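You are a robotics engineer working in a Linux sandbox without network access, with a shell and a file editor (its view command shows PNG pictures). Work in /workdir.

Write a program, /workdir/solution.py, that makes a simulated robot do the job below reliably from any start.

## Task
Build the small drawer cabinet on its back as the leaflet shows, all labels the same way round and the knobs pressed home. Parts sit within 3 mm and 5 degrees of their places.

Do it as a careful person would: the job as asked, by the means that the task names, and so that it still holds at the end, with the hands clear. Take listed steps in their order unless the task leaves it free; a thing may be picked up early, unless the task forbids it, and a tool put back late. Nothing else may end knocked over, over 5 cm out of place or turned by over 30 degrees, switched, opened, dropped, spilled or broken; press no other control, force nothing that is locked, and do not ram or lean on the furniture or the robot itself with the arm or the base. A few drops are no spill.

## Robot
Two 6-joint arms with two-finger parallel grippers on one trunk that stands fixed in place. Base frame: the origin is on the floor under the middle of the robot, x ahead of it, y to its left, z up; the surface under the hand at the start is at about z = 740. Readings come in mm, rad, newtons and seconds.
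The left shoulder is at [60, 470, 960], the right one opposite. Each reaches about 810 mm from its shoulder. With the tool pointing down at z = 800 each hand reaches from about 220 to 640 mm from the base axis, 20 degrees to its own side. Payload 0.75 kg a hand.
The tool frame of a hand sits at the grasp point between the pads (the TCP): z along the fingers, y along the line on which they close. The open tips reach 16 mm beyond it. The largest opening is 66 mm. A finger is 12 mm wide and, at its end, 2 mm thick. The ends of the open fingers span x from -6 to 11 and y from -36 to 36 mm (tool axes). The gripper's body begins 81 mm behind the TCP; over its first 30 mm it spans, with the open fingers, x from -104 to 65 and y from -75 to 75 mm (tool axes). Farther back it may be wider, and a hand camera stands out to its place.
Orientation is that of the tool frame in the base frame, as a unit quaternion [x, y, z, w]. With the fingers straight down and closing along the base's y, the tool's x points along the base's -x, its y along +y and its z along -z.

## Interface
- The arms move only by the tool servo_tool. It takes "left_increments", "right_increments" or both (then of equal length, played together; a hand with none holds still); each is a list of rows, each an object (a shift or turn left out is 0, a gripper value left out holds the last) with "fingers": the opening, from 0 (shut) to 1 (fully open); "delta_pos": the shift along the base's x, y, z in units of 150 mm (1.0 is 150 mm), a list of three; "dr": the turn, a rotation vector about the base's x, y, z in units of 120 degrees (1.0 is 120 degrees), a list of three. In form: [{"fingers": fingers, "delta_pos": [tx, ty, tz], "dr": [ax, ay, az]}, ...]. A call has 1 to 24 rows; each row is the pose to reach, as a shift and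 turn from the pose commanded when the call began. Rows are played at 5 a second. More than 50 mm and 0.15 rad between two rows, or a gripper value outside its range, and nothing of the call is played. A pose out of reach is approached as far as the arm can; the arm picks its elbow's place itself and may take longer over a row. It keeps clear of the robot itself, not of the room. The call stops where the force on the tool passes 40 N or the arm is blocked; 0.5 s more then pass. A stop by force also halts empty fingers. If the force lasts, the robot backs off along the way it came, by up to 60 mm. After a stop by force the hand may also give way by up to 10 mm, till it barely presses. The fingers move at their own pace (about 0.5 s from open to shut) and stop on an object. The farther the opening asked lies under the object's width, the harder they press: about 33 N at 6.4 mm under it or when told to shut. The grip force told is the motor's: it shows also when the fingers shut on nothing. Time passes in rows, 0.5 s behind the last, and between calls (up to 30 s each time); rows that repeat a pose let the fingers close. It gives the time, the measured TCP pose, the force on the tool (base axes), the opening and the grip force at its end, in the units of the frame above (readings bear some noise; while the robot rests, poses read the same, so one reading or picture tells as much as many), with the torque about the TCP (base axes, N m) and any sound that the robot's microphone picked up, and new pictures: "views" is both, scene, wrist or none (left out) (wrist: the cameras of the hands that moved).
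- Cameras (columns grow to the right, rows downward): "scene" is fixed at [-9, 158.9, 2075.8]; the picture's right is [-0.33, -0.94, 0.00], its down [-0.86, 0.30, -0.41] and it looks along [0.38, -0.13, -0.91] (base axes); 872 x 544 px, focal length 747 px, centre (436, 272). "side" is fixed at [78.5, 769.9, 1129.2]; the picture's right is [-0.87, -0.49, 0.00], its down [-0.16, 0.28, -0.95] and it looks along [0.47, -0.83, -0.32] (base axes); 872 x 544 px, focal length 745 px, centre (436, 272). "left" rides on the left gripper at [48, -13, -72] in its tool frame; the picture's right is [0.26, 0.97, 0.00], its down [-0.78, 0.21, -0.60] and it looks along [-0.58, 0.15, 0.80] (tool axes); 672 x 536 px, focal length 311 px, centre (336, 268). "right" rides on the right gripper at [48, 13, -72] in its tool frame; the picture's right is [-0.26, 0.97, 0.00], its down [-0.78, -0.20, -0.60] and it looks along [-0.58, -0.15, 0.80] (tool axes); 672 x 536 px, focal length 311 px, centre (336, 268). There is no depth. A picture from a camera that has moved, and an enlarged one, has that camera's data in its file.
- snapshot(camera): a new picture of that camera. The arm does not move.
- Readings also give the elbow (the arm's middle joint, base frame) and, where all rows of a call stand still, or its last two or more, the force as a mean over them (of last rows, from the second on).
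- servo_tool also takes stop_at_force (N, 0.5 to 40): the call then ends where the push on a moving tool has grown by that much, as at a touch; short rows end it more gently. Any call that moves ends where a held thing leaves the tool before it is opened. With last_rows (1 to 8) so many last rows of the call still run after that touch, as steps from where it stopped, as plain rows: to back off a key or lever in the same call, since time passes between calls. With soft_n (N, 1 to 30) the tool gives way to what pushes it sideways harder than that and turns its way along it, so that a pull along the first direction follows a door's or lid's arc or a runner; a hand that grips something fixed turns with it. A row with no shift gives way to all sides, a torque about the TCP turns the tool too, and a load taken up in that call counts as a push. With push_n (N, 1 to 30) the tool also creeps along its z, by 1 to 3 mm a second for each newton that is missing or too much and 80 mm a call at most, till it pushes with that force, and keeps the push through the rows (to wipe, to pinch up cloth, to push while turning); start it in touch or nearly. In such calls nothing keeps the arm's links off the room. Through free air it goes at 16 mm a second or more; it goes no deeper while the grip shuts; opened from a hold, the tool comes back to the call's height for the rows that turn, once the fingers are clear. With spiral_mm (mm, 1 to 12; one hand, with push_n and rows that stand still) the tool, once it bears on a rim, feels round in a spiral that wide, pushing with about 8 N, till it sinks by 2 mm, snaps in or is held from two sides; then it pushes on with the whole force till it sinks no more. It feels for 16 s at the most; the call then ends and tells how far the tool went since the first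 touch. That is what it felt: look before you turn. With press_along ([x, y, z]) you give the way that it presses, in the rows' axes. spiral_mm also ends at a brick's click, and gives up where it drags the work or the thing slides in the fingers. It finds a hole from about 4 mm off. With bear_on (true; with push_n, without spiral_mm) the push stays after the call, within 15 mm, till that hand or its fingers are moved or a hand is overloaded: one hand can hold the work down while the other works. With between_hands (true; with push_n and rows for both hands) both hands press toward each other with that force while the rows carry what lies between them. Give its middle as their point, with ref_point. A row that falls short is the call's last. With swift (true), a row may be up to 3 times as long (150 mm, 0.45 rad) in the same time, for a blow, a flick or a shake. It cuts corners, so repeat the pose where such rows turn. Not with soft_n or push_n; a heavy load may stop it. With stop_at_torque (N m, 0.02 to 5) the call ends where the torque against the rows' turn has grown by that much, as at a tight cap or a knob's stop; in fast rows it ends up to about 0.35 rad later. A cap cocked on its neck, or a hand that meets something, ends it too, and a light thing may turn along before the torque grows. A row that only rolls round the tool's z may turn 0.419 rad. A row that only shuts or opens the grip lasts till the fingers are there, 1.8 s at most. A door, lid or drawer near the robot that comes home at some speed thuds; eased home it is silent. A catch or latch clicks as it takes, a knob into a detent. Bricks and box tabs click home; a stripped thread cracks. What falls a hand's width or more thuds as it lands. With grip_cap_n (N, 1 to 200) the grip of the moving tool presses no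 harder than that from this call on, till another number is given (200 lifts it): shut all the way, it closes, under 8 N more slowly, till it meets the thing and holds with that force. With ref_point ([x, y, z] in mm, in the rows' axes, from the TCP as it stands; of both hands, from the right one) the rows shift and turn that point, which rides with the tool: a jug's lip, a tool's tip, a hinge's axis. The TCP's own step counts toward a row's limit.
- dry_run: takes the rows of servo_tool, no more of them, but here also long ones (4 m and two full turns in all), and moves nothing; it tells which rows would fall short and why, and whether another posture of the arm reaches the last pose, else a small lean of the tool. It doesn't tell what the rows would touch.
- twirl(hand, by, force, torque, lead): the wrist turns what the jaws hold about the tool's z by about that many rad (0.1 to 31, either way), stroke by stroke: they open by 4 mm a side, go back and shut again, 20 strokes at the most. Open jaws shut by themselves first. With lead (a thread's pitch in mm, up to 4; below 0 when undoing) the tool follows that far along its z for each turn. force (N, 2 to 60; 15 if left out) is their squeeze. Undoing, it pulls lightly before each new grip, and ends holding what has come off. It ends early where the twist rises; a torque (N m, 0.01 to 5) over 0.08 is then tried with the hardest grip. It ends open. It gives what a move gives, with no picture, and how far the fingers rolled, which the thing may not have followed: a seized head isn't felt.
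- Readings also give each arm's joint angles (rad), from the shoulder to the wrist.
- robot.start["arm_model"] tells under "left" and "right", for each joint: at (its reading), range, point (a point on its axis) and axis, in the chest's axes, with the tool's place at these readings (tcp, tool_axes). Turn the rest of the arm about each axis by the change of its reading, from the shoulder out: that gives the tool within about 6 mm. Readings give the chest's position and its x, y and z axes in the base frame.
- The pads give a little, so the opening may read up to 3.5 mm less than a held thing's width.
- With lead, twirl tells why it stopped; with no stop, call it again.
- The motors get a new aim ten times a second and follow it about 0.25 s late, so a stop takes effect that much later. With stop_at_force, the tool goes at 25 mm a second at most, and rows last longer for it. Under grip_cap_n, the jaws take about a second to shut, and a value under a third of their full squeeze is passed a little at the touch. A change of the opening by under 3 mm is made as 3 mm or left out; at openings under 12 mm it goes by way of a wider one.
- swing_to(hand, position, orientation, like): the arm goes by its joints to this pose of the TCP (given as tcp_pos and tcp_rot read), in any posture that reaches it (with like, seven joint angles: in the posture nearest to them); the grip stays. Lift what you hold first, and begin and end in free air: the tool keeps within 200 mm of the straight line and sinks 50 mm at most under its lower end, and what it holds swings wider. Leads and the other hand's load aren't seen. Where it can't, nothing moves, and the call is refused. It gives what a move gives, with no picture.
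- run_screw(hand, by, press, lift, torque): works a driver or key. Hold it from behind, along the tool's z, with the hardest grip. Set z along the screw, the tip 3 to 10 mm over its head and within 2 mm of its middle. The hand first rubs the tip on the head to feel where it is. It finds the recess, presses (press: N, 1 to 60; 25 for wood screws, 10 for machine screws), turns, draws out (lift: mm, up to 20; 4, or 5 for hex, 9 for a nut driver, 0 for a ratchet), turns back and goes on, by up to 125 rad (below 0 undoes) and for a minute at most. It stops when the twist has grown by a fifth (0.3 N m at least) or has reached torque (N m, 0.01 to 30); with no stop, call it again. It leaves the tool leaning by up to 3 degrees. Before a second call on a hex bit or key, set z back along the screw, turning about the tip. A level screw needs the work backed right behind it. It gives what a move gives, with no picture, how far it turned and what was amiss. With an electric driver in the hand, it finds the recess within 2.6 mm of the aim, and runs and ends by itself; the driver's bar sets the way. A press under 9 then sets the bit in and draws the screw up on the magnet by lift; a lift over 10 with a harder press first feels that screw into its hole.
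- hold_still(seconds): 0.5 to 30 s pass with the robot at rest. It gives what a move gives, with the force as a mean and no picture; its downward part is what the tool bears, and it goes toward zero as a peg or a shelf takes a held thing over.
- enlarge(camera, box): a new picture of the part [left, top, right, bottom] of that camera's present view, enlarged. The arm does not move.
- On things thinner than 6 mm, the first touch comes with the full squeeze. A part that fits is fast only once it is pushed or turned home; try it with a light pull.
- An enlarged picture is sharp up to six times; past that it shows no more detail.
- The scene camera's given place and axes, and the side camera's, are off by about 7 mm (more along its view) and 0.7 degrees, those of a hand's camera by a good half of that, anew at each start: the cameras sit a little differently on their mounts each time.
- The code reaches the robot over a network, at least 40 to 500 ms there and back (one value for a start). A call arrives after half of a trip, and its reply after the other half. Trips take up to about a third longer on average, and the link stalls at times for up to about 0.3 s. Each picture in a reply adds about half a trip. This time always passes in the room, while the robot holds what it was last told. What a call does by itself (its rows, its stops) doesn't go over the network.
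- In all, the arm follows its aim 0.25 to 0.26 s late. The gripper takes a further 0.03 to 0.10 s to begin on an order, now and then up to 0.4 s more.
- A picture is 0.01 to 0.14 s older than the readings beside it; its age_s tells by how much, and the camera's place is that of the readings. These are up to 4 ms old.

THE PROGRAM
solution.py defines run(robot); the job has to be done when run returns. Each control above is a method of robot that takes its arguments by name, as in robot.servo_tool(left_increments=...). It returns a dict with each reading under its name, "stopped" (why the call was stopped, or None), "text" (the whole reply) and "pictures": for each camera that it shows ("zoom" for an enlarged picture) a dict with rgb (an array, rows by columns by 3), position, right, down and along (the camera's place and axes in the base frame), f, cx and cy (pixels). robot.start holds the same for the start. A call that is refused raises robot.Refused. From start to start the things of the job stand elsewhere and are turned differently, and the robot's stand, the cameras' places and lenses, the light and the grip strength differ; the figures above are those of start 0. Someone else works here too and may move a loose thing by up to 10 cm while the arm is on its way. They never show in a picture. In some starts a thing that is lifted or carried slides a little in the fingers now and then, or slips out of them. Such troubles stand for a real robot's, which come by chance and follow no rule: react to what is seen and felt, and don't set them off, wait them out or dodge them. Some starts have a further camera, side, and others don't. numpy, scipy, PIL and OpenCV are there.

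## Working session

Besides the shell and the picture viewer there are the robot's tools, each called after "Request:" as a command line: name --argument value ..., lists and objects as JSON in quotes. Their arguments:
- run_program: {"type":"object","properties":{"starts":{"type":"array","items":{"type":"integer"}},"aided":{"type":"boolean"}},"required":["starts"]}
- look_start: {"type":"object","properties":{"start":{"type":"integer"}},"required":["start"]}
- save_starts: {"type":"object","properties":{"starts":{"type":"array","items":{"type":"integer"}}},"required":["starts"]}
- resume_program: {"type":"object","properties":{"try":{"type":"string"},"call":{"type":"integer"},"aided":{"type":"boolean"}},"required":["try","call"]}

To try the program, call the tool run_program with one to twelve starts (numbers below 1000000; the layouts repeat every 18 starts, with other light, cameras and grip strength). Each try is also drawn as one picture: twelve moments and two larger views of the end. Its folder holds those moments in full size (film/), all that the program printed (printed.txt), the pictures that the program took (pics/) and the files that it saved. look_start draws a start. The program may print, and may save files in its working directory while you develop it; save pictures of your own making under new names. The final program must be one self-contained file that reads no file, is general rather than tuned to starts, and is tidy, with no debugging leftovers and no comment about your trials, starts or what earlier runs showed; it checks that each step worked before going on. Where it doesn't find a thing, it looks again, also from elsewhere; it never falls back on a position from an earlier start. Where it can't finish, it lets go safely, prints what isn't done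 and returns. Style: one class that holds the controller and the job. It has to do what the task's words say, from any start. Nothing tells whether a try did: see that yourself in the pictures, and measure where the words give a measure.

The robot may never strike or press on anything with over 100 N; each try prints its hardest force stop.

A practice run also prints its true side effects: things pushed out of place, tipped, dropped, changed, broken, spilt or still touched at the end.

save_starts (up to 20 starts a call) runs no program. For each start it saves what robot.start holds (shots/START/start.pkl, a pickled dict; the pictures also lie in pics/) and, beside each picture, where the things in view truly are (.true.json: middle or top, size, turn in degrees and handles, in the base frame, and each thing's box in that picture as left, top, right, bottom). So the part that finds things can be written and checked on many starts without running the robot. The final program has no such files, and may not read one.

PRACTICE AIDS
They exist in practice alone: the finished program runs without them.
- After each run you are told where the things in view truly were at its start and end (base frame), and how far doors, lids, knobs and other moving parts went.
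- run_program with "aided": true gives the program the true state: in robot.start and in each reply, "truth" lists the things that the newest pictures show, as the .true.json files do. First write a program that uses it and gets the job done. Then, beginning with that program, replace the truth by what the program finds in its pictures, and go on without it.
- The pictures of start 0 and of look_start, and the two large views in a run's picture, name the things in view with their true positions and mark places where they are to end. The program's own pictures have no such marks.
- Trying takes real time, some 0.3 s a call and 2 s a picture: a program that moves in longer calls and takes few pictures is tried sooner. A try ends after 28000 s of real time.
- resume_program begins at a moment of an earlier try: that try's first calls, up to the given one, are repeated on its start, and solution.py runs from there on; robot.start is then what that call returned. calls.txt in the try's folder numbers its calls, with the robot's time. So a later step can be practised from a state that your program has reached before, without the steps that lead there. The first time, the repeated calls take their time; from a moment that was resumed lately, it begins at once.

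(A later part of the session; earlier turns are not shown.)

```bash
cd /workdir && cat p/d_see.py p/f_hand.py
```

```text
    # ------------------------------------------------------------------------ pictures

    @staticmethod
    def camera_pose(picture):
        axes = np.column_stack([picture["right"], picture["down"], picture["along"]])
        return pose(spin(unspin(axes)), picture["position"])

    @staticmethod
    def lens(picture):
        return np.array([[picture["f"], 0, picture["cx"] - 0.5], [0, picture["f"], picture["cy"] - 0.5], [0, 0, 1]])

    @staticmethod
    def project(lens, camera, points):
        rays = apply(inv(camera), points) @ lens.T
        return rays[..., :2] / np.maximum(rays[..., 2:], 1.0)

    def shoot(self, arm, points=None):
        """A view from the arm's camera, enlarged around these points if any are given."""
        share = 1.0
        if points is not None:
            pixels = np.clip(self.project(arm.lens, arm.tool.local @ arm.mount, points), 0, arm.frame)
            share = max(((np.ptp(pixels, axis=0) + 30) / arm.frame).max(), 0.25)
        if share < 0.85:
            size = arm.frame * share
            corner = np.clip((pixels.min(0) + pixels.max(0) - size) / 2, 0, arm.frame - size)
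            box = np.r_[corner, corner + size].astype(int).tolist()
            picture = self.robot.enlarge(camera=arm.name, box=box)["pictures"]["zoom"]
        else:
            picture = self.robot.snapshot(camera=arm.name)["pictures"][arm.name]
        told = self.inverse(arm, self.camera_pose(picture) @ inv(arm.told_mount))
        arm.q = told + arm.offsets
        arm.tool.local = self.tool_at(arm, arm.q)
        lens = self.lens(picture)
        zoom = lens[0, 0] / arm.lens[0, 0]
        rgb = np.asarray(picture["rgb"], np.uint8)
        arms = [np.delete(self.arm_boxes(arm, arm.q), -4, 0), self.arm_boxes(self.other(arm), self.other(arm).q)]
        return self.node(arm.tool.local @ arm.mount, arm=arm, rgb=rgb, lens=lens, zoom=zoom, told=told,
                         hands={a.name: a.tool.local for a in self.arms},
                         smooth=cv2.GaussianBlur(rgb.astype(np.float32), (0, 0), 0.7),
                         screens=grown(np.concatenate(arms), 1.0))

    def look(self, arm, points, azimuths=range(0, 360, 30), elevations=(55, 70, 85), distances=(220, 280),
             cost=None, share=0.8):
        """Takes the hand's camera to where it sees most of these points, and returns its view."""
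        centre = (points.min(0) + points.max(0)) / 2
        azimuth, elevation, distance, roll = grid(azimuths, elevations, distances, range(0, 360, 20))
        cameras = (flat(*centre, azimuth) @ turn(Y, 90 - elevation) @ shift(z=distance)
                   @ turn(X, 180) @ turn(Z, roll) @ turn(X, -19))
        qs = self.angles(arm, cameras @ inv(arm.mount))
        pixels = self.project(arm.lens, cameras, points)
        framed = ((pixels > 12) & (pixels < arm.frame - 12)).all(-1)
        costs = (abs(qs - arm.q) * (1, 1, 1, 0.5, 0.5, 0.25)).sum(1) if cost is None else cost(qs, cameras)
        costs = costs + 3 * (1 - framed.mean(1)) - 0.5 * self.ease(arm, qs)
        options = np.nonzero((self.ease(arm, qs) > 0.05) & (framed.mean(1) >= share))[0]
        options = options[np.argsort(costs[options])][:1500]
        solid = [self.world(t) @ t.shape.solid for t in self.things]
        solid.append(self.arm_boxes(self.other(arm), self.other(arm).q))
        ranked = []
        for some in np.array_split(options, len(options) // 50 + 1):
            if len(ranked) >= 25 or not len(some):
                break
            for k in some[self.clearance(arm, qs[some]) > 20]:
                screens = np.concatenate(solid + [np.delete(self.arm_boxes(arm, qs[k]), -4, 0)])
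                seen = (framed[k] & ~hidden(at(cameras[k]), points, screens)).mean()
                if seen >= share:
                    ranked.append((costs[k] - 3 * seen, k))
        for _, k in sorted(ranked)[:3]:
            path = self.route(arm, qs[k])
            if path is not None:
                self.travel(arm, qs[k], path)
                return self.shoot(arm)
        return None

    # ------------------------------------------------------------------------ fitting edges

    def edge_samples(self, view, thing, screens, width):
        """Searches the picture across each visible bit of the thing's edges."""
        camera, shape, T = self.world(view), thing.shape, self.world(thing, view)
        points = apply(T, shape.points)
        pixels = self.project(view.lens, camera, points)
        keep = np.nonzero(((pixels > 3) & (pixels < np.array(view.rgb.shape[1::-1]) - 4)).all(1))[0]
        keep = keep[~hidden(at(camera), points[keep], screens)]
        if not len(keep):
            return None
        points, pixels = points[keep], pixels[keep]
        along, bright = (self.project(view.lens, camera, points + 0.1 * d[keep] @ T[:3, :3].T) - pixels
                         for d in (shape.along, shape.bright))
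        along /= norm(along)[:, None] + 1e-12
        across = along[:, ::-1] * (1, -1)
        sign = np.sign((bright * across).sum(1))[:, None]
        steps = np.arange(-width - 1, width + 2)
        profile = 0
        for aside in (-1.5, 0, 1.5):
            line = (pixels[:, None] + steps[:, None] * across[:, None] + aside * along[:, None]).astype(np.float32)
            profile = profile + cv2.remap(view.smooth, line, None, cv2.INTER_LINEAR, borderMode=cv2.BORDER_REPLICATE)
        slope = (profile[:, 2:] - profile[:, :-2]) / 6
        slope = np.where(sign != 0, np.maximum(slope.mean(2) * sign, 0), np.sqrt((slope ** 2).mean(2)))
        before, after = np.roll(slope, 1, 1), np.roll(slope, -1, 1)
        peak = (slope >= before) & (slope > after) & (slope > 2.5)
        peak[:, [0, -1]] = False
        place = steps[1:-1] + peak * 0.5 * (before - after) / np.minimum(before - 2 * slope + after, -1e-6)
        index = np.arange(2 * width + 1)
        lower = np.maximum.accumulate(np.where(peak, index, -999), 1)
        upper = np.minimum.accumulate(np.where(peak, index, 999)[:, ::-1], 1)[:, ::-1]
        nearest = np.clip(np.where(index - lower <= upper - index, lower, upper), 0, 2 * width)
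        local = apply(inv(camera), points)
        pull = np.c_[across, -(across * local[:, :2]).sum(1) / local[:, 2]] * view.lens[0, 0] / local[:, 2:]
        return Record(view=view, thing=thing, index=keep, points=points, pull=pull @ camera[:3, :3].T,
                      place=np.take_along_axis(place, nearest, 1),
                      weight=np.take_along_axis(peak * slope / (slope + 10), nearest, 1))

    def fit(self, views, things, free, rounds=NEAR, hiding=None):
        """Moves the free nodes, given with their freedoms, until the things' edges match the views.

        Leaves in each thing the share of its visible edges that match, and returns the information matrix.
        """
        priors = [node.local for node, _ in free]
        sigma = np.concatenate([s for _, s in free])
        stiffness = np.diag(sigma ** -2.0)
        everything = {id(t): t for t in [*(self.things if hiding is None else hiding), *things]}.values()
        for thing in things:
            thing.match, thing.shown = 0.0, 0
        for width, guesses, spread, tolerances in rounds:
            found = []
            for view in views:
                screens = np.concatenate([self.world(t, view) @ t.shape.solid for t in everything] + [view.screens])
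                found += [s for s in (self.edge_samples(view, t, screens, width) for t in things) if s]
            if not found:
                return stiffness
            J = np.vstack([np.hstack([
                (self.rides_on(s.thing, node) - self.rides_on(s.view, node))
                * np.hstack([s.pull @ T[:3, :3], np.cross(s.points - at(T), s.pull) @ T[:3, :3]])
                for node, T in ((n, self.world(n, s.view)) for n, _ in free)]) for s in found])
            place, weight = np.vstack([s.place for s in found]), np.vstack([s.weight for s in found])
            prior = np.concatenate([untwist(inv(node.local) @ p) for (node, _), p in zip(free, priors)])
            x = self.random.normal(size=(guesses, len(sigma))) * sigma * spread * (np.arange(guesses) > 0)[:, None]
            for tolerance in tolerances + (None,):
                moved = x @ J.T
                cell = np.arange(len(J)), np.clip(np.rint(moved).astype(int) + width, 0, 2 * width)
                miss, strength = place[cell] - moved, weight[cell]
                if tolerance:
                    w = strength * np.maximum(0, 1 - (miss / tolerance) ** 2) ** 2 / (tolerance ** 2 / 4 + 0.25)
                    information = np.array([(J.T * row) @ J for row in w]) + stiffness
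                    x = x + np.linalg.solve(information, ((w * miss) @ J + (prior - x) @ stiffness)[..., None])[..., 0]
            agreement = strength * np.maximum(0, 1 - (miss / tolerances[-1]) ** 2)
            best = (agreement.sum(1) - 0.5 * (((x - prior) / sigma) ** 2).sum(1)).argmax()
            for (node, _), six in zip(free, x[best].reshape(-1, 6)):
                node.local = node.local @ twist(six)
        owners = np.concatenate([[id(s.thing)] * len(s.points) for s in found])
        for thing in things:
            hits = agreement[best][owners == id(thing)] > 0.1
            thing.match, thing.shown = hits.sum() / max(len(hits), 1), len(hits)
        return information[best]

    # ------------------------------------------------------------------------ searching

    def veiled(self, view, image, screens):
        """The image with what these boxes cover marked as unknown."""
        height, width = image.shape[:2]
        v, u = grid(np.arange(0, height, 4) + 1.5, np.arange(0, width, 4) + 1.5)
        camera = self.world(view)
        far = apply(camera, 900 * np.c_[u, v, np.ones(len(u))] @ np.linalg.inv(view.lens).T)
        mask = hidden(at(camera), far, screens).reshape(-(-height // 4), -1).repeat(4, 0).repeat(4, 1)
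        mask = cv2.dilate(mask[:height, :width].astype(np.uint8), np.ones((5, 5), np.uint8))
        return np.where(mask, np.nan, image).astype(np.float32)

    def brightness(self, view, blur):
        red = cv2.GaussianBlur(view.smooth[..., 0], (0, 0), blur * view.zoom)
        return self.veiled(view, 2.5 * np.log(red + 10), view.screens)

    @staticmethod
    def hues(view):
        red, green, blue = np.log(np.moveaxis(view.smooth, -1, 0) + 5)
        return np.dstack([red - green, blue - green, green])

    def tinted(self, views, name, things=(), blur=1.0):
        """For each view, where it shows this colour (0 to 1). What the robot or these things cover is unknown."""
        images = []
        for view in views:
            hues = self.hues(view) - view.arm.table_hue
            inside = [(np.minimum(hues - bounds[::2], bounds[1::2] - hues) / (0.06, 0.06, 0.15)).min(-1)
                      for bounds in np.array(TINTS[name], np.float32)]
            image = cv2.GaussianBlur(np.clip(np.max(inside, 0) + 0.5, 0, 1), (0, 0), blur)
            covers = [self.world(t, view) @ t.shape.hull for t in things]
            images.append(self.veiled(view, image, np.concatenate([view.screens] + covers)))
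        return images

    def share(self, views, images, points):
        """For each point, the images' mean value, drawn toward zero where few views show it."""
        values = np.array([self.lookup(v, image, pose(place=points), np.zeros(3)[None])[:, 0] for v, image in zip(views, images)])
        return np.nansum(values, 0) / (np.isfinite(values).sum(0) + 0.5)

    def lookup(self, view, image, poses, points):
        """The image's values where the points of each pose appear."""
        cameras = (view.lens @ (inv(self.world(view)) @ poses)[:, :3]).astype(np.float32)
        rays = (cameras.reshape(-1, 4) @ np.c_[points, np.ones(len(points))].T.astype(np.float32))
        rays = rays.reshape(len(poses), 3, -1)
        depth = np.maximum(rays[:, 2], 1)
        return cv2.remap(image, rays[:, 0] / depth, rays[:, 1] / depth, cv2.INTER_NEAREST, borderValue=np.nan)

    def contrast(self, views, images, poses, pairs):
        """For each pose, how much brighter the first point of each pair is than the second (-1 to 1)."""
        total = np.zeros(len(poses))
        for view, image in zip(views, images):
            for k in range(0, len(poses), 8000):
                values = self.lookup(view, image, poses[k:k + 8000], pairs.reshape(-1, 3))
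                total[k:k + 8000] += np.nansum(np.clip(values[:, ::2] - values[:, 1::2], -1, 1), 1)
        return total / len(pairs) / len(views)

    def climb(self, score, T, sigma, rounds=7, count=200):
        """Improves a pose by random steps that shrink."""
        for k in range(rounds):
            steps = self.random.normal(size=(count, 6)) * sigma * 0.7 ** k
            steps[0] = 0
            values = score(T @ twist(steps))
            T = T @ twist(steps[values.argmax()])
        return T, values.max()

    def peaks(self, score, poses, sigma, count, apart=25.0):
        """The best few distinct poses, improved, with their scores, best first."""
        values, found = score(poses), []
        for _ in range(count):
            best = poses[values.argmax()]
            values[(norm(at(poses) - at(best)) < apart) & (norm((poses - best)[:, :3, 0]) < 0.4)] = -np.inf
            found.append(self.climb(score, best, sigma))
        return sorted(found, key=lambda f: -f[1])


    # ------------------------------------------------------------------------ taking hold

    def plan_grip(self, arm, thing, grips, ways, extra=0.0):
        """The best grip for taking the thing through one of these lists of poses: (grip, which list, merit)."""
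        starts, ends = self.world(thing) @ grips.poses, np.asarray(ways)[:, None] @ grips.poses[:, None]
        qs = self.angles(arm, np.array([starts, starts @ shift(z=-APPROACH), shift(z=60) @ starts]))
        ease = np.minimum(self.ease(arm, qs).min(0), self.ease(arm, self.angles(arm, ends)).min(-1))
        merit = np.where(ease > 0, 2 * np.minimum(ease, 0.6) + 0.3 * ease - grips.cost, -np.inf) - np.c_[extra + np.zeros(len(ends))]
        hand, others = self.hand_boxes(grips.opening), self.obstacles(skip=[thing])
        room = np.minimum(gap(starts[:, None] @ hand, others), gap(starts[:, None] @ PALM, self.world(thing) @ thing.shape.hull))
        merit += np.where(room > 1.5, 0.1 * np.minimum(room, 8), -np.inf)
        best = None, None, -np.inf
        for w, g in zip(*np.unravel_index(np.argsort(-merit, None)[:60], merit.shape)):
            if merit[w, g] > best[2]:
                room = gap(ends[w, g][:, None] @ hand, others).min()
                if room > 1.5 and merit[w, g] + 0.1 * min(room - 8, 0) > best[2]:
                    best = Record(**vars(grips), pose=grips.poses[g]), w, merit[w, g] + 0.1 * min(room - 8, 0)
        return best

    def take(self, arm, thing, grip):
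        arm.fingers = FULL_OPENING
        self.travel(arm, self.angles(arm, self.world(thing) @ grip.pose @ shift(z=-APPROACH)))
        view = self.shoot(arm)
        self.fit([view], [thing], [(thing, freedom(3, 0.01, 2, 0.005))])
        if thing.match < 0.5:
            raise Setback(f"the {thing.name} is not where it was")
        T = self.world(thing) @ grip.pose
        near = T @ shift(z=-grip.near)
        self.glide(arm, near, fingers=grip.opening)
        self.settle(arm, near, tolerance=grip.tolerance)
        self.glide(arm, T, stride=4, free=False)
        if norm(at(arm.tool.local) - at(T)) > 3:
            raise Setback(f"the fingers do not get round the {thing.name}")
        self.set_fingers(arm, 0)
        if not grip.width - 4.5 < arm.opening < grip.width + 3:
            raise Setback(f"the fingers missed the {thing.name}")
        arm.held, thing.parent, thing.local = thing, arm.tool, inv(grip.pose)
        return view

    def carry(self, arm, *poses, **options):
        """Moves the held thing along straight lines through these poses."""
        return self.glide(arm, *(T @ inv(arm.held.local) for T in poses), **options)

    def let_go(self, arm, opening, parent=None):
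        thing = arm.held
        self.attach(thing, parent)
        arm.held = None
        self.set_fingers(arm, opening)
        self.glide(arm, arm.tool.local @ shift(z=-40))

    # ------------------------------------------------------------------------ fitting parts in

    @staticmethod
    def leaning(shape, signs, steps, waist=0.0):
        """Poses of a part, counted from its place, that lead with one bottom corner.

        A step begins with how far the part dips toward that corner lengthwise and crosswise (degrees),
        and the corner's shift outward, lengthwise and crosswise, and upward (mm). The crosswise dip
        turns about the height of the waist.
        """
        (sx, sy), (pitch, roll, x, y, z) = signs, np.transpose(steps)[:5]
        end, flank = shift(sx * shape.size[0] / 2), shift(0, sy * shape.size[1] / 2, waist)
        return shift(sx * x, sy * y, z) @ flank @ turn(X, -sy * roll) @ inv(flank) @ end @ turn(Y, sx * pitch) @ inv(end)

    def press_along(self, arm, place, signs, steps, waist=0.0, stride=2.0):
        """Leads the held part through steps that end with its push outward and downward at that corner (N)."""
        thing = arm.held
        poses = place @ self.leaning(thing.shape, signs, steps, waist)
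        corners = apply(poses, np.r_[thing.shape.size[:2] / 2 * signs, waist])[:, 0]
        forces = np.array(steps)[:, 5:] * (*signs, -1) @ place[:3, :3].T
        self.glide(arm, *self.loaded(arm, poses @ inv(thing.local), corners, forces), stride=stride, free=False)
        return apply(inv(place) @ self.world(thing), np.r_[thing.shape.size[:2] / 2 * signs, waist])[0] - apply(inv(place), corners[-1])[0]

    def cabinet(self):
        return [t for t in self.things if self.rides_on(t, self.board)]

    def views_of(self, arm, points, count, **options):
        """Views of these points from directions that differ, each placed against the cabinet, and their close-ups."""
        centre, views, close_ups = points.mean(0), [], []

        def cost(qs, cameras):
            ways = (at(cameras) - centre) / norm(at(cameras) - centre)[:, None]
            alike = [ways @ (at(v.local) - centre) / norm(at(v.local) - centre) for v in views]
            return 0.2 * abs(qs - arm.q).sum(1) + 6 * np.max(alike + [np.full(len(qs), 0.6)], 0)
        for _ in range(count):
            view = self.look(arm, points, azimuths=range(0, 360, 20), cost=cost, **options)
            if view:
                views.append(view)
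                close_ups.append(self.shoot(arm, points))
                self.attach(close_ups[-1], view)
                self.fit([view], self.cabinet(), [(view, freedom(3, 0.008))])
        return views, close_ups

    def watch(self, arm, target):
        """The other hand's camera measures the held thing against the cabinet."""
        thing = arm.held
        self.fit([self.shoot(arm)], self.cabinet(), [(self.board, freedom(3, 0.01, 1, 0.002))])
        rim = np.array([(x, y, 0) for x in np.linspace(-1, 1, 7) for y in (-1, 1)]) * (thing.shape.size / 2 + 1.5)
        points = np.concatenate([apply(self.world(thing), np.concatenate([rim, rim + Z * 40])), apply(target, rim)])
        views, close_ups = self.views_of(self.other(arm), points, 2, elevations=(20, 30, 40, 50),
                                         distances=(200, 240, 290), share=0.4)
        self.fit(views, [thing], [(thing, freedom(2, 0.008))])
        self.fit(views + close_ups, [thing] + self.cabinet(),
                 [(thing, freedom(2, 0.008))] + [(v, freedom(1, 0.003)) for v in views], FINE)
        return views + close_ups
```

```bash
cd /workdir && cat p/e_find.py
```

```text
    # ------------------------------------------------------------------------ calibration

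    def search_board(self, view):
        """Poses at which the board may lie in this view, best first."""
        pairs = [((x, s * 92, 12), (x, s * 107, 12)) for x in range(-80, 81, 16) for s in (-1, 1)]
        for y, s in zip(*grid(range(-80, 81, 20), (-1, 1))):
            pairs += [((s * 106, y, 12), (s * 119, y, 12)), ((s * 84, y, 12), (s * GROOVE_X, y, 12))]
        pairs, images = np.array(pairs, float), [self.brightness(view, 2.5)]
        x, y, angle = grid(range(250, 680, 8), range(-280, 220, 8), range(0, 180, 6))
        found = self.peaks(lambda poses: self.contrast([view], images, poses, pairs),
                           flat(x, y, TABLE, angle), freedom(6, 0.04, 8), 4)
        return [T for T, _ in found]

    @staticmethod
    def weights(information):
        spread = 0.25 * np.linalg.inv(information) + np.diag(freedom(0.3, 0.0012) ** 2)
        return np.linalg.inv(np.linalg.cholesky(spread))

    def sight_fingertips(self, arm, views):
        """Measures the camera's pose against the open fingers, the only things that stay dark in all views."""
        view = self.node(arm.mount, lens=arm.lens, rgb=views[0].rgb, screens=np.zeros((0, 4, 4)),
                         smooth=np.percentile([v.smooth for v in views], 80, axis=0).astype(np.float32))
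        tips = self.node(np.eye(4), shape=FINGERTIPS)
        information = self.fit([view], [tips], [(view, freedom(4, 0.008, 8))], WIDE)
        if tips.match > 0.6:
            arm.tips_sighting = Record(seen=view.local, weights=self.weights(information))
            if self.solve_calibration() is None:
                arm.tips_sighting = None

    def sight_board(self, arm, view, guesses, rounds):
        """Measures the camera's pose against the board, as one more fact for the calibration."""
        best, kept = None, self.board.local
        for T in guesses:
            self.board.local = T
            camera = view.local
            information = self.fit([view], [self.board], [(view, freedom(8, 0.03))], rounds)
            if self.board.match > 0.6 and self.board.shown > 150 and (best is None or self.board.match > best[0]):
                best = self.board.match, T, inv(T) @ view.local, information
            view.local = camera
        self.board.local = kept
        if best is None:
            return False
        _, T, seen, information = best
        if not self.sightings:
            self.board.local = flat(*at(T)[:2], TABLE, heading(T[:3, 0]))
        elif T[:3, 0] @ kept[:3, 0] < 0:
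            seen = turn(Z, 180) @ seen
        self.sightings.append(Record(arm=arm, told=view.told, seen=seen, weights=self.weights(information)))
        if self.solve_calibration() is None:
            self.sightings.pop()
            return False
        return True

    def solve_calibration(self):
        """Finds each arm's joint offsets, camera mount and base, and the board, from all sightings."""
        sigma = np.tile(np.r_[OFFSET_SPREAD, freedom(2.5, 0.005, 5), freedom(2, 0.004, 3, 0.006)], 2)
        board = self.board.local

        def unpack(x, arm):
            offsets, mount, base = (x[3:] * sigma).reshape(2, 3, 6)[int(arm is self.right)]
            about = pose(place=arm.shoulder)
            return offsets, arm.told_mount @ twist(mount), about @ twist(base) @ inv(about)

        def misfit(x):
            out = [x[3:]]
            for arm in self.arms:
                own = [s for s in self.sightings if s.arm is arm]
                if own:
                    offsets, mount, base = unpack(x, arm)
                    cameras = base @ self.forward(arm, np.array([s.told for s in own]) + offsets) @ mount
                    seen = board @ flat(x[0], x[1], 0, x[2]) @ np.array([s.seen for s in own])
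                    out += [s.weights @ e for s, e in zip(own, untwist(inv(seen) @ cameras))]
                    if arm.tips_sighting:
                        out.append(arm.tips_sighting.weights @ untwist(inv(arm.tips_sighting.seen) @ mount))
            return np.concatenate(out)

        x = least_squares(misfit, np.zeros(39), max_nfev=30).x
        if abs(misfit(x)).max() > 6:
            return None
        self.board.local = board @ flat(x[0], x[1], 0, x[2])
        for arm in self.arms:
            told, aim = arm.q - arm.offsets, arm.aim - arm.offsets
            arm.offsets, arm.mount, arm.base = unpack(x, arm)
            arm.q, arm.aim = told + arm.offsets, aim + arm.offsets
            arm.tool.local = self.tool_at(arm, arm.q)
        return misfit(x)

    def calibrate(self):
        """The arms are degrees off their readings: each looks at the board from many postures."""
        self.board = self.add_thing("board", BOARD, flat(450, -40, TABLE, 0))
        for arm in self.arms:
            self.park(self.other(arm))
            tried, seen = [], 0
            while seen < 8 and len(tried) < 16:
                points = apply(self.board.local @ shift(z=1), BOARD.points[::8])
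                if tried:
                    def cost(qs, cameras):
                        return -3 * norm((qs[:, None] - np.array(tried)) * (2, 1.5, 1, 1, 1, 0.5)).min(1)
                    view = self.look(arm, points, elevations=(45, 60, 75, 88), distances=(220, 270, 330),
                                     cost=cost, share=0.6)
                else:
                    view = self.look(arm, points, elevations=(65, 75), distances=(330,), share=0.6)
                tried.append(arm.q)
                if view and (seen and self.sight_board(arm, view, [self.board.local], WIDE)
                             or self.sight_board(arm, view, self.search_board(view), WIDE)):
                    seen += 1
                    self.album.append((arm, view))
            if seen < 4:
                raise Setback(f"the {arm.name} camera does not find the board")
            self.sight_fingertips(arm, [view for owner, view in self.album if owner is arm])

    # ------------------------------------------------------------------------ finding things

    def look_round(self, arm, spots):
        """Views of these patches of the table, each from a direction not used for it yet."""
        views = []
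        self.park(self.other(arm))
        for x, y in spots:
            centre = np.array([x, y, TABLE + 50])
            used = [at(v.local) - centre for v in views[-2:]] or [Z]
            used = np.array(used) / norm(used)[:, None]

            def cost(qs, cameras):
                ways = (at(cameras) - centre) / norm(at(cameras) - centre)[:, None]
                return 0.5 * abs(qs - arm.q).sum(1) + 8 * np.maximum((ways @ used.T).max(1), 0.85) - 2 * ways[:, 2]
            view = self.look(arm, centre + CUBE[::2] * (90, 90, 0), elevations=(50, 62, 75, 88),
                             distances=(260, 310), cost=cost, share=0.7)
            views += [view] if view else []
        return views


    def find_rack(self, views):
        """Finds the rack by the bright top edges of its panels, and tells the panels apart by their marks."""
        pairs = [((x, y, 98), (x, y + s * 11, 98)) for x, y, s in zip(*grid(range(-80, 81, 20), RACK_SLOTS, (-1, 1)))]
        pairs += [((s * 83, y, 98), (s * 103, y, 98)) for y in RACK_SLOTS for s in (-1, 1)] * 2
        pairs, images = np.array(pairs, float), [self.brightness(view, 2.0) for view in views]
        x, y, angle = grid(range(330, 620, 12), range(80, 420, 5), range(-40, 41, 4))
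        found = self.peaks(lambda poses: self.contrast(views, images, poses, pairs),
                           flat(x, y, TABLE, angle), freedom(4, 0.03, 4, 0.001), 3)
        images, wanted = [self.brightness(view, 0.3) for view in views], [SIDE] * 2 + [PLAIN] * 3 + [SLOTTED, UPRIGHT]
        for T, _ in found:
            rack = self.node(T)
            slots = [self.node(shift(y=y, z=RACK_FLOOR), rack, shape=PLAIN) for y in RACK_SLOTS]
            self.fit(views, slots, [(rack, freedom(8, 0.02, 3, 0.005))] + [(v, freedom(1, 0.003)) for v in views[1:]])
            table = []
            for slot in slots:
                options = {}
                for shape, angle in (PLAIN, 0), (SLOTTED, 0), (UPRIGHT, 0), (SIDE, 0), (SIDE, 180):
                    panel = self.node(self.world(slot) @ turn(Z, angle), shape=shape)
                    self.fit(views, [panel], [(panel, np.array([3, 0.7, 0.7, 0.01, 0.002, 0.005]))],
                             hiding=self.things + [s for s in slots if s is not slot])
                    panel.score = 2 * panel.match + self.contrast(views, images, panel.local[None], shape.marks)[0]
                    options.setdefault(shape.kind, []).append(panel)
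                table.append([max(options[shape.kind], key=lambda p: p.score) for shape in wanted])
            rows, columns = linear_sum_assignment([[-panel.score for panel in row] for row in table])
            panels = [table[r][c] for r, c in zip(rows, columns)]
            if min(panel.match for panel in panels) > 0.6:
                self.rack = self.add_thing("rack", RACK, rack.local)
                self.panels = [self.add_thing(p.shape.kind, p.shape, p.local) for p in panels]
                return True
        return False

    def learn_table_colour(self, arm, views):
        around = apply(self.board.local, BOARD.points[:200] * (1.12, 1.12, 0))
        hues = np.concatenate([self.lookup(v, np.where(self.veiled(v, 0 * v.smooth[..., 0], v.screens)[..., None] == 0, self.hues(v), np.nan), np.eye(4)[None], around)[0] for v in views])
        hues = hues[np.isfinite(hues).all(1)]
        arm.table_hue = np.median(hues[hues[:, 0] < np.percentile(hues[:, 0], 15) + 0.1], 0)

    @staticmethod
    def rim_pairs(half_x, half_y, inset, outset):
        """Pairs of points just inside and outside the edges of a level rectangle."""
        pairs = []
        for (along, a), (across, b) in ((X, half_x), (Y, half_y)), ((Y, half_y), (X, half_x)):
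            for k, s in zip(*grid(np.linspace(-a, a, 4 * int(a ** 0.35) + 3)[1::2], (-1, 1))):
                pairs.append((k * along + s * max(b - inset, 0) * across, k * along + s * (b + outset) * across))
        return np.array(pairs)

    def try_drawer(self, shape, T, views, paint, table, others):
        """Fits a drawer to the views from this pose on, and scores how well its edges and colours agree."""
        trial = self.node(T, shape=shape, score=0.0)
        self.fit(views, [trial], [(trial, freedom(4, 0.04))], hiding=others)
        hits = shown = 0
        for view, painted, bare in zip(views, paint, table):
            own = self.node(trial.local, shape=shape)
            self.fit([view], [own], [(own, freedom(1.5, 0.005))], FINE, others)
            hits, shown = hits + own.match * own.shown, shown + own.shown
            for points, image in (shape.painted, 2 * painted - 1), (shape.bare, -painted - bare):
                seen = ~hidden(at(view.local), apply(own.local, points), own.local @ shape.solid)
                trial.score += 2 * np.nansum(self.lookup(view, image, own.local[None], points)[0, seen])
        trial.match, trial.shown, trial.score = hits / max(shown, 1), shown, trial.score + hits - 0.55 * shown
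        return trial

    def find_drawer(self, drawer, views, area):
        """Finds the face of the coloured front that is on top, then the way of lying that agrees best."""
        a, others = drawer.shape.size[0] / 2, [t for t in self.things if t is not drawer]
        paint, table = (self.tinted(views, colour, others) for colour in (drawer.colour, "table"))
        xs, ys, found = np.arange(area[0], area[1], 5.0), np.arange(area[2], area[3], 5.0), []
        for half_x, half_y, height, faces in [
                (a, 23.5, 88, [shift(z=88)]),
                (a, 3, 47, [shift(0, s * 23.5, 85) @ turn(X, -90 * s) for s in (-1, 1)]),
                (3, 23.5, 2 * a, [shift(s * a, 0, 85) @ turn(Y, 90 * s) for s in (-1, 1)])]:
            faces = [face @ turn(Z, angle) for face in faces for angle in (0, 180)]
            z, x, y = grid(TABLE + height + np.array([0, TRAY_TOP]), xs, ys)
            votes = cv2.blur(self.share(views, paint, np.c_[x, y, z]).reshape(-1, len(ys)), (5, 5))
            poses = shift(x, y, z)[np.argsort(-votes, None)[:800], None] @ turn(Z, np.arange(0, 180, 10))
            pairs = self.rim_pairs(half_x, half_y, 5, 9)
            peaks = self.peaks(lambda some: self.contrast(views, paint, some, pairs), poses.reshape(-1, 4, 4),
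                               freedom(7, 0.06, 4), 3)
            found += [(score, T, faces) for T, score in peaks]
        top = max(score for score, _, _ in found)
        trials = [(self.try_drawer(drawer.shape, T @ inv(face), views, paint, table, others), face, faces)
                  for score, T, faces in sorted(found, key=lambda f: -f[0])[:4] for face in faces if score >= 0.6 * top]
        if not trials:
            return None
        best, face, faces = max(trials, key=lambda t: t[0].score)
        best, second, *_ = sorted((self.try_drawer(drawer.shape, best.local @ face @ inv(f), views, paint, table, others)
                                   for f in faces), key=lambda t: -t.score)
        best.lead = best.score - second.score
        return best
```

```bash
cd /workdir && cat devkit.py tr.py && for f in x/e3.py x/e4.py x/e12.py x/e13.py x/survey.py t/dr2.py; do echo "## $f"; cat $f; done; cat p/z_run.py; ls runs shots
```

```text
# ============================================================================ DEV ONLY
import pickle, time, os, traceback, glob
np.set_printoptions(precision=2, suppress=True, linewidth=200)
class Spy:
    def __init__(s, robot, n=0):
        s.r, s.start, s.Refused, s.n, s.log, s.truth, s.clock = robot, robot.start, robot.Refused, n, [], {}, 0
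        s.note(robot.start)
    def note(s, r):
        s.clock = r.get('clock', s.clock)
        if r.get('truth'): s.truth = r['truth']
    def __getattr__(s, name):
        def call(**kw):
            s.n += 1
            r = getattr(s.r, name)(**kw); s.note(r)
            s.log.append(dict(n=s.n, name=name, r={k: v for k, v in r.items() if k not in ('pictures', 'arm_model')}))
            if r.get('stopped'): print(f'[{s.n}] STOPPED', r['stopped'])
            for line in r['text'].split('\n'):
                if line.strip() and line.split(':')[0] not in r and 'picture' not in line and not r.get('stopped'): print(f'[{s.n}] text:', line[:200])
            return r
        return call
def strip(v):
    d = dict(vars(v)); d.pop('smooth', None); d['rgb'] = cv2.imencode('.png', d['rgb'])[1]; d['local'] = d['local'] if d['parent'] is None else d['parent'].local @ d['local']; d['parent'] = None; return d
def unstrip(d):
    v = Record(**d); v.rgb = cv2.imdecode(d['rgb'], 1); v.smooth = cv2.GaussianBlur(v.rgb.astype(np.float32), (0, 0), 0.7); return v
def montage(name, ims, nc=2, sc=1.0):
    ims = [cv2.resize(i, None, fx=sc, fy=sc, interpolation=cv2.INTER_AREA) if sc != 1 else i for i in ims]
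    h = max(i.shape[0] for i in ims); w = max(i.shape[1] for i in ims); W = np.zeros((h * ((len(ims) + nc - 1) // nc), w * nc, 3), np.uint8)
    for k, i in enumerate(ims): W[(k // nc) * h:(k // nc) * h + i.shape[0], (k % nc) * w:(k % nc) * w + i.shape[1]] = i
    cv2.imwrite(name, W[..., ::-1])
SHAPES = {k: v for k, v in list(globals().items()) if isinstance(v, Record) and hasattr(v, 'hull')}
class Pk(pickle.Pickler):
    def persistent_id(s, o):
        for k, v in SHAPES.items():
            if o is v: return ('shape', k)
    def reducer_override(s, o):
        return NotImplemented
class Upk(pickle.Unpickler):
    def persistent_load(s, p): return SHAPES[p[1]]
class Dev(CabinetBuilder):
    def say(s, *a): print(f'[{s.robot.n} t={s.robot.clock:.0f} cpu={time.process_time():.0f}]', *a, flush=True)
    def play(s, arm, path, *a, **k):
        q0=arm.q; r=CabinetBuilder.play(s, arm, path, *a, **k)
        s.robot.log[-1]['m']=dict(arm=arm.name,sent=arm.sent,read=arm.q-arm.offsets,q0=q0-arm.offsets,slack=arm.slack,aim=arm.aim-arm.offsets,held=bool(arm.held))
        return r
    def checkpoint(s, name, **extra):
        d = {k: v for k, v in vars(s).items() if k != 'robot'}; d['_n'] = s.robot.n; d['_x'] = extra; d['_truth'] = s.robot.truth
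        with open(f'ck_{name}.pkl', 'wb') as f: Pk(f).dump(d)
        s.say('checkpoint', name)
    @classmethod
    def restore(cls, path, robot=None):
        s = cls.__new__(cls); s.__dict__.update(Upk(open(path, 'rb')).load())
        s.robot = Spy(robot, s._n) if robot else Record(n=0, clock=0)
        if not (abs(s.room - WALL).max((1, 2)) < 1).any(): s.room = np.concatenate([s.room, WALL])
        return s
    def draw(s, view, things=None, scale=1, screens=False):
        im = cv2.resize(view.rgb, None, fx=scale, fy=scale, interpolation=cv2.INTER_CUBIC)
        things = s.things if things is None else things
        solid = np.concatenate([s.world(t, view) @ t.shape.solid for t in list(s.things) + list(things)] + [view.screens])
        for t in things:
            e = s.edge_samples(view, t, solid, 3)
            if e:
                ok = (abs(e.place[:, 3]) < 1.3) & (e.weight[:, 3] > 0)
                for p, o in zip(s.project(view.lens, s.world(view), e.points), ok):
                    cv2.circle(im, tuple(int(((c + .5) * scale - .5) * 16) for c in p), 14, (255, 0, 255) if o else (0, 255, 255), -1, cv2.LINE_AA, 4)
        if screens:
            for box in apply(inv(s.world(view)) @ view.screens, CUBE):
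                if box[:, 2].min() > 3:
                    p = box @ view.lens.T; cv2.polylines(im, [cv2.convexHull((p[:, :2] / p[:, 2:] * scale).astype(np.int32))], True, (255, 128, 0), 1)
        return im
def run(robot):
    d = Dev.restore(RESUME, robot) if RESUME else Dev(Spy(robot))
    try: experiment(d)
    except Exception: traceback.print_exc(); d.say('FAILED'); d.checkpoint('fail')
    pickle.dump(d.robot.log, open('log.pkl', 'wb'))
RESUME = None
from lib import *
import json
def truth(n):
    T={}
    for f in glob.glob(f'/workdir/shots/{n%18}/pics/*.true.json'):
        for t in json.load(open(f))['things']: T[(t['name'],tuple(t['centre']))]=t
    return list(T.values())
def load(n):
    d=Dev.restore(glob.glob(f'/workdir/runs/01[56]_start{n}/ck_survey.pkl')[0]); d.V={k:[unstrip(v) for v in vs] for k,vs in d._x.items()}; d._x=None
    for k,vs in d.V.items():
        for i,v in enumerate(vs): v.arm=d.left if k=='left' or k=='cal' and abs(at(d.tool_at(d.left,v.told+d.left.offsets)@d.left.mount)-at(v.local)).max()<1 else d.right; v.hands={a.name:a.tool.local for a in d.arms}
    for a in d.arms: d.learn_table_colour(a,[v for v in d.V['cal'] if v.arm is a])
    d.off=at(d.board.local)-[t for t in truth(n) if 'board' in t['name']][0]['centre']; d.off[2]=0
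    return d
STARTS=[0,1,2,4,6,8,10,12,13,14,15,17]
## x/e3.py
def experiment(d):
    L,R=d.left,d.right
    if not RESUME:
        d.calibrate(); d.album=[]
        r=d.solve_calibration(); d.say('cal',len(d.sightings),abs(r).max(),at(d.board.local),[a.tips_sighting and untwist(inv(a.tips_sighting.seen)@a.mount) for a in d.arms],untwist(inv(L.told_mount)@L.mount))
        d.park(d.right)
        pts=np.array([470,240,836])+CUBE[::2]*(100,120,0)
        V=[d.look(d.left,pts,elevations=(75,88),distances=(240,280),share=0.7)]
        q0=d.left.q
        V.append(d.look(d.left,pts,elevations=(65,75,88),distances=(240,280),share=0.7,cost=lambda qs,c:-np.minimum(abs(qs[:,5]-q0[5]),1.5)*2))
        d.say(d.find_rack(V))
        d.unexplored=boxes((570,1000,-230,330,TABLE,1100),(180,1000,-900,-150,TABLE,850))
        d.checkpoint('rack')
    if d.board.local[0,1]<0: d.board.local=d.board.local@turn(Z,180)
    B=d.board; goal=flat(335,5,TABLE,-103)
    g=pinches(range(-70,71,10),(-25,-15,0,15,25),BOARD_TOP-0.5,10.7,17.5,12,0.7); g.poses=flat(-105.2,0,0,90)@g.poses
    grip,home,merit=d.plan_grip(L,B,g,[goal],(0,30))
    d.say(at(grip.pose),grip.pose[:3,2],merit)
    v=d.take(L,B,grip); d.say('opening',L.opening,B.match)
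    ims=[d.draw(v,[])]
    ims.append(d.shoot(L).rgb)
    d.glide(L,goal@grip.pose,stride=4,free=False)
    d.say('at',at(d.world(B)),heading(d.world(B)[:3,0]),d.robot.log[-1]['r']['left_contact_force'],L.opening)
    ims.append(d.shoot(L).rgb)
    d.set_fingers(L,16.5); d.attach(B,None); L.held=None
    d.glide(L,L.tool.local@shift(z=-60)); d.set_fingers(L,66)
    w=d.shoot(L); B.local=flat(*at(B.local)[:2],TABLE,heading(B.local[:3,0]))
    d.fit([w],[B],[(B,freedom(10,.1,1,.003))],WIDE); d.say('seen',at(B.local),heading(B.local[:3,0]),B.match)
    ims.append(d.draw(w))
    montage('e2.png',ims)
    d.checkpoint('moved')
## x/e4.py
SIDE_STEPS=[(4,14,-5,-4,13),(4,14,-5,-4,4),(4,14,2.5,2.5,2.5),(4,0,2,1.5,0),(0,0,1.5,0,-2.5),(0,0,0,0,-3)]
SG=[(a,b) for a in (-1,1) for b in (-1,1)]
def rel(d,t,home): return untwist(inv(d.board.local@home)@d.world(t))*[1,1,1,57.3,57.3,57.3]
def experiment(d):
    L,R=d.left,d.right; ims=[]
    for side,s in ((d.panels[1],1),(d.panels[5],-1)):
        home=flat(s*95.5,0,4,s*90)
        ways=[d.leaning(SIDE,sg,SIDE_STEPS) for sg in SG]
        grip,w,merit=d.plan_grip(L,side,pinches(range(-40,41,10),range(-35,36,5),96-14,9,24),d.board.local@home@np.array(ways))
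        d.say(at(grip.pose),grip.pose[:3,2],merit,SG[w]); way=ways[w]
        d.take(L,side,grip)
        d.glide(L,shift(z=60)@L.tool.local)
        d.travel(L,d.angles(L,shift(z=12)@d.board.local@home@way[0]@inv(side.local)))
        before=side.local; V=d.watch(L,d.board.local@home@shift(z=9))
        d.say('in hand',untwist(inv(before)@side.local)*[1,1,1,57,57,57],side.match,d.board.match)
        ims+=[d.draw(V[0])]
        P=d.board.local@home@way
        d.carry(L,P[0]); d.settle(L,P[0]@inv(side.local),apply(side.local,[(-89,0,0),(89,0,0)]))
        corner=np.r_[SIDE.size[:2]/2*SG[w],0]
        for k in range(1,len(P)):
            r=d.carry(L,P[k],stride=2,free=False)
            d.say(k,rel(d,side,home),apply(inv(d.board.local@home)@d.world(side),corner)[0]-corner,r['left_contact_force'])
            if k in (2,3,5): ims.append(d.shoot(R,apply(d.board.local@home,[(-95,0,0),(95,0,0),(0,0,30)])).rgb)
        d.let_go(L,24,d.board); side.local=home
        v=d.shoot(R); d.fit([v],[side,d.board],[(side,freedom(2,.02)),(v,freedom(3,.01))]); d.say('placed',rel(d,side,home),side.match); side.local=home
    montage('e2.png',ims,4,0.7)
    d.checkpoint('sides')
## x/e12.py
def askew(steps,end,s):
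    a,b,x,z=np.transpose(steps)
    return flat(end*x,s*(a+b)/2,z,end*s*np.degrees(np.arcsin((a-b)/187)))
def experiment(d):
    L,R=d.left,d.right; ims=[]
    for p,y in ((0,-81),(6,81),(3,-27),(2,27)):
        t=d.panels[p]; s=np.sign(y); a0=3 if abs(y)>50 else 20; home=shift(0,y,12)
        steps=[(a0,a0-64,0,100),(a0,a0-64,0,92),(a0,a0-64,0,74),(3,-42,3,74),(-1,-42,3,74),(0,-8,0,74),(0,0,0,-1)]
        opts=[(e,f) for e in (1,-1) for f in (0,180)]
        ways=[d.board.local@home@askew(steps,e,s)@turn(Z,f) for e,f in opts]
        xs=[x for x in range(-40,41,10) if p!=2 or abs(x)>15]
        grip,w,merit=d.plan_grip(L,t,pinches(xs,range(-35,36,5),88-14,6,22),ways)
        e,f=opts[w]
        d.take(L,t,grip); t.local=t.local@turn(Z,f)
        d.glide(L,shift(z=60)@L.tool.local)
        P=d.board.local@home@askew(steps,e,s)
        d.travel(L,d.angles(L,shift(z=12)@P[0]@inv(t.local))); d.carry(L,P[0],stride=3)
        before=t.local; V=d.watch(L,d.board.local@home@shift(z=89))
        d.say('panel',y,opts[w],at(grip.pose),grip.pose[:3,2],'in hand',untwist(inv(before)@t.local)*[1,1,1,57,57,57],round(t.match,2))
        H=d.board.local@home; A=e*93.5*X; P=H@askew(steps,e,s)
        ends=lambda: (apply(inv(H)@d.world(t),[A,-A])-[A,-A]-88*Z)*(e,s,1)
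        def ranges(z,x=0):
            out=[]
            for k in (1,0):
                ys=[]
                for v in (4,-4):
                    d.carry(L,H@askew([(v*(1-k),v*k,x,z)],e,s)[0],stride=0.4,free=False); ys.append(ends()[k,1])
                out.append(ys)
            d.carry(L,H@askew([(0,0,x,z)],e,s)[0],stride=1,free=False)
            return np.array(out).round(1).ravel(),-np.diff(out).round(1).ravel()
        for trial in range(2):
            d.carry(L,P[1],stride=3); d.settle(L,P[1]@inv(t.local),height=3)
            d.carry(L,P[2],stride=3,free=False); down=ends().ravel().round(1)
            d.carry(L,*P[3:6],stride=2,free=False)
            d.say('down',down,'B,A',*ranges(74),ends().ravel().round(1))
            if trial==0:
                d.carry(L,H@shift(z=100),stride=4,free=False); d.say('   free',*ranges(100)); d.carry(L,P[0])
        d.carry(L,P[-1],stride=4,free=False); d.say('home',(untwist(inv(H)@d.world(t))*[1,1,1,57,57,57]).round(1))
        d.let_go(L,24,d.board); t.local=home
        ims.append(d.draw(d.shoot(L),[]))
    montage('e2.png',ims,2,1)
    d.checkpoint('panels')
## x/e13.py
STEPS=np.array([(10,10,-5,-3,100,0,0,0),(10,10,-5,-3,84,0,0,0),(10,10,-.2,-3,84,.7,0,0),(8,10,-1.2,-3,76,.5,0,1),(4,10,-.5,-3,74,.3,0,1),(0,10,0,-3,66,0,0,0),
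 (0,10,0,-3,50,0,0,0),(0,10,0,-3,43.4,0,0,0),(0,10,0,0,42.5,0,.8,1),(0,5,0,0,41,0,.8,1),(0,0,0,0,36,0,.3,1)])
SG=[(a,b) for a in (-1,1) for b in (-1,1)]
def experiment(d):
    L,R=d.left,d.right; ims=[]; t=d.panels[4]; rng=np.random.default_rng(0)
    opts=[(sg,f) for sg in SG for f in (90,-90)]
    ways=[d.board.local@flat(0,27,12,f)@d.leaning(UPRIGHT,sg,np.vstack([STEPS,np.zeros(8)]),44) for sg,f in opts]
    grip,w,merit=d.plan_grip(L,t,pinches(range(-35,36,5),range(-35,36,5),88-14,6,22),ways)
    sg,f=opts[w]; home=flat(0,27,12,f); d.say(opts[w],merit,at(grip.pose),grip.pose[:3,2])
    d.take(L,t,grip)
    d.glide(L,shift(z=60)@L.tool.local)
    d.travel(L,d.angles(L,shift(z=12)@ways[w][0]@inv(t.local))); d.carry(L,ways[w][0],stride=3)
    before=t.local; V=d.watch(L,d.board.local@home@shift(z=89)); d.say('in hand',untwist(inv(before)@t.local)*[1,1,1,57,57,57],round(t.match,2))
    d.checkpoint('upheld',sg=sg,home=home)
    for trial in range(5):
        H=d.board.local@home@flat(*rng.normal(size=2)*.8*(trial>0),0,rng.normal()*.3*(trial>0)); P=H@d.leaning(UPRIGHT,sg,STEPS,44)
        d.carry(L,P[0]); d.carry(L,shift(z=-6)@P[0],stride=3); d.settle(L,shift(z=-6)@P[0]@inv(t.local),height=3)
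        out=[]
        for k in range(1,len(STEPS)):
            e=d.press_along(L,H,sg,STEPS[k:k+1],44); out.append((e*(*sg,1)).round(1))
            if trial==0 and k in (2,4,8,10): ims.append(d.shoot(R,apply(H,CUBE*(55,20,15)+95*Z)).rgb)
            if e[2]>5: break
        d.say(at(inv(d.board.local@home)@H).round(1),*out)
        if trial==4: break
        d.carry(L,shift(z=100-at(inv(H)@d.world(t))[2])@d.world(t),stride=5,free=False)
    montage('e2.png',ims,2,1)
    if e[2]<5:
        d.carry(L,H@shift(z=-1),stride=4,free=False); d.say('home',(untwist(inv(H)@d.world(t))*[1,1,1,57,57,57]).round(1))
        d.let_go(L,24,d.board); t.local=home
        d.checkpoint('upright')
## x/survey.py
def experiment(d):
    d.calibrate()
    V=[]
    for arm,v in d.album:
        old=v.local; v.local=d.tool_at(arm,v.told+arm.offsets)@arm.mount
        q=v.told+arm.offsets; v.screens=grown(np.concatenate([np.delete(d.arm_boxes(arm,q),-4,0),v.screens[len(v.screens)//2:]]),0.5)
        V.append(v)
    d.album=[]
    r=d.solve_calibration(); d.say('cal',len(d.sightings),abs(r).max(),at(d.board.local))
    R=d.look_round(d.right,[(340,-120),(350,-300),(480,-420),(500,-290),(640,-320),(570,-180)])
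    L=d.look_round(d.left,[(470,230)]*3)
    d.checkpoint('survey',cal=[strip(v) for v in V],right=[strip(v) for v in R],left=[strip(v) for v in L])
    montage('survey.png',[v.rgb for v in R+L],3,0.8)
## t/dr2.py
import sys; sys.path.insert(0,'/workdir')
from tr import *
for n in (map(int,sys.argv[1:]) if len(sys.argv)>1 else STARTS):
    d=load(n); V=d.V['right']; t0=time.time(); out=[]
    for name,shape,_,_ in sorted(DRAWERS,key=lambda r:['blue','red','green','yellow','wide'].index(r[0])):
        t=d.node(np.eye(4),shape=shape,colour=name,name=name)
        b=d.find_drawer(t,V,(280,780,-560,0)); tr=[x for x in truth(n) if name in x['name']][0]
        if b is None: out.append(name+' NONE'); continue
        t.local=b.local; d.things.append(t)
        e=apply(t.local,44*Z)[0]-d.off-tr['centre']; tilt=np.degrees(np.arccos(t.local[2,2]))
        out.append(f"{name} e{norm(e):.0f} y{wrap(heading(t.local[:3,0])-tr['yaw']):.0f} T{tilt:.0f}/{tr['tilt']}"+(f" up{t.local[2,1]:.0f}" if tilt>45 else '')+f" m{b.match:.2f}/{b.shown}/{b.score:.0f}/{b.lead:.0f}")
    print(n,f'{time.time()-t0:.0f}s',' | '.join(out),flush=True)

def run(robot):
    CabinetBuilder(robot).build()
runs:
002_start13
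004_start0
005_start0
006_start11
007_start11
008_start3
009_start0
010_start0
011_start0
012_start0
013_start0
014_start0
015_start0
015_start1
015_start10
015_start12
015_start13
015_start14
015_start15
015_start17
015_start2
015_start4
015_start6
015_start8
016_start3
017_start3
018_start3
019_start11
019_start3
019_start7
020_start3
021_start3
022_start3
023_start3
024_start3
025_start3
026_start3
027_start3
028_start3
029_start3
030_start3
031_start3
032_start3
033_start3
034_start3
035_start3

shots:
0
1
10
1000
11
12
13
14
15
16
17
18
2
26
3
31
32
4
46
5
5005
6
7
8
9
```

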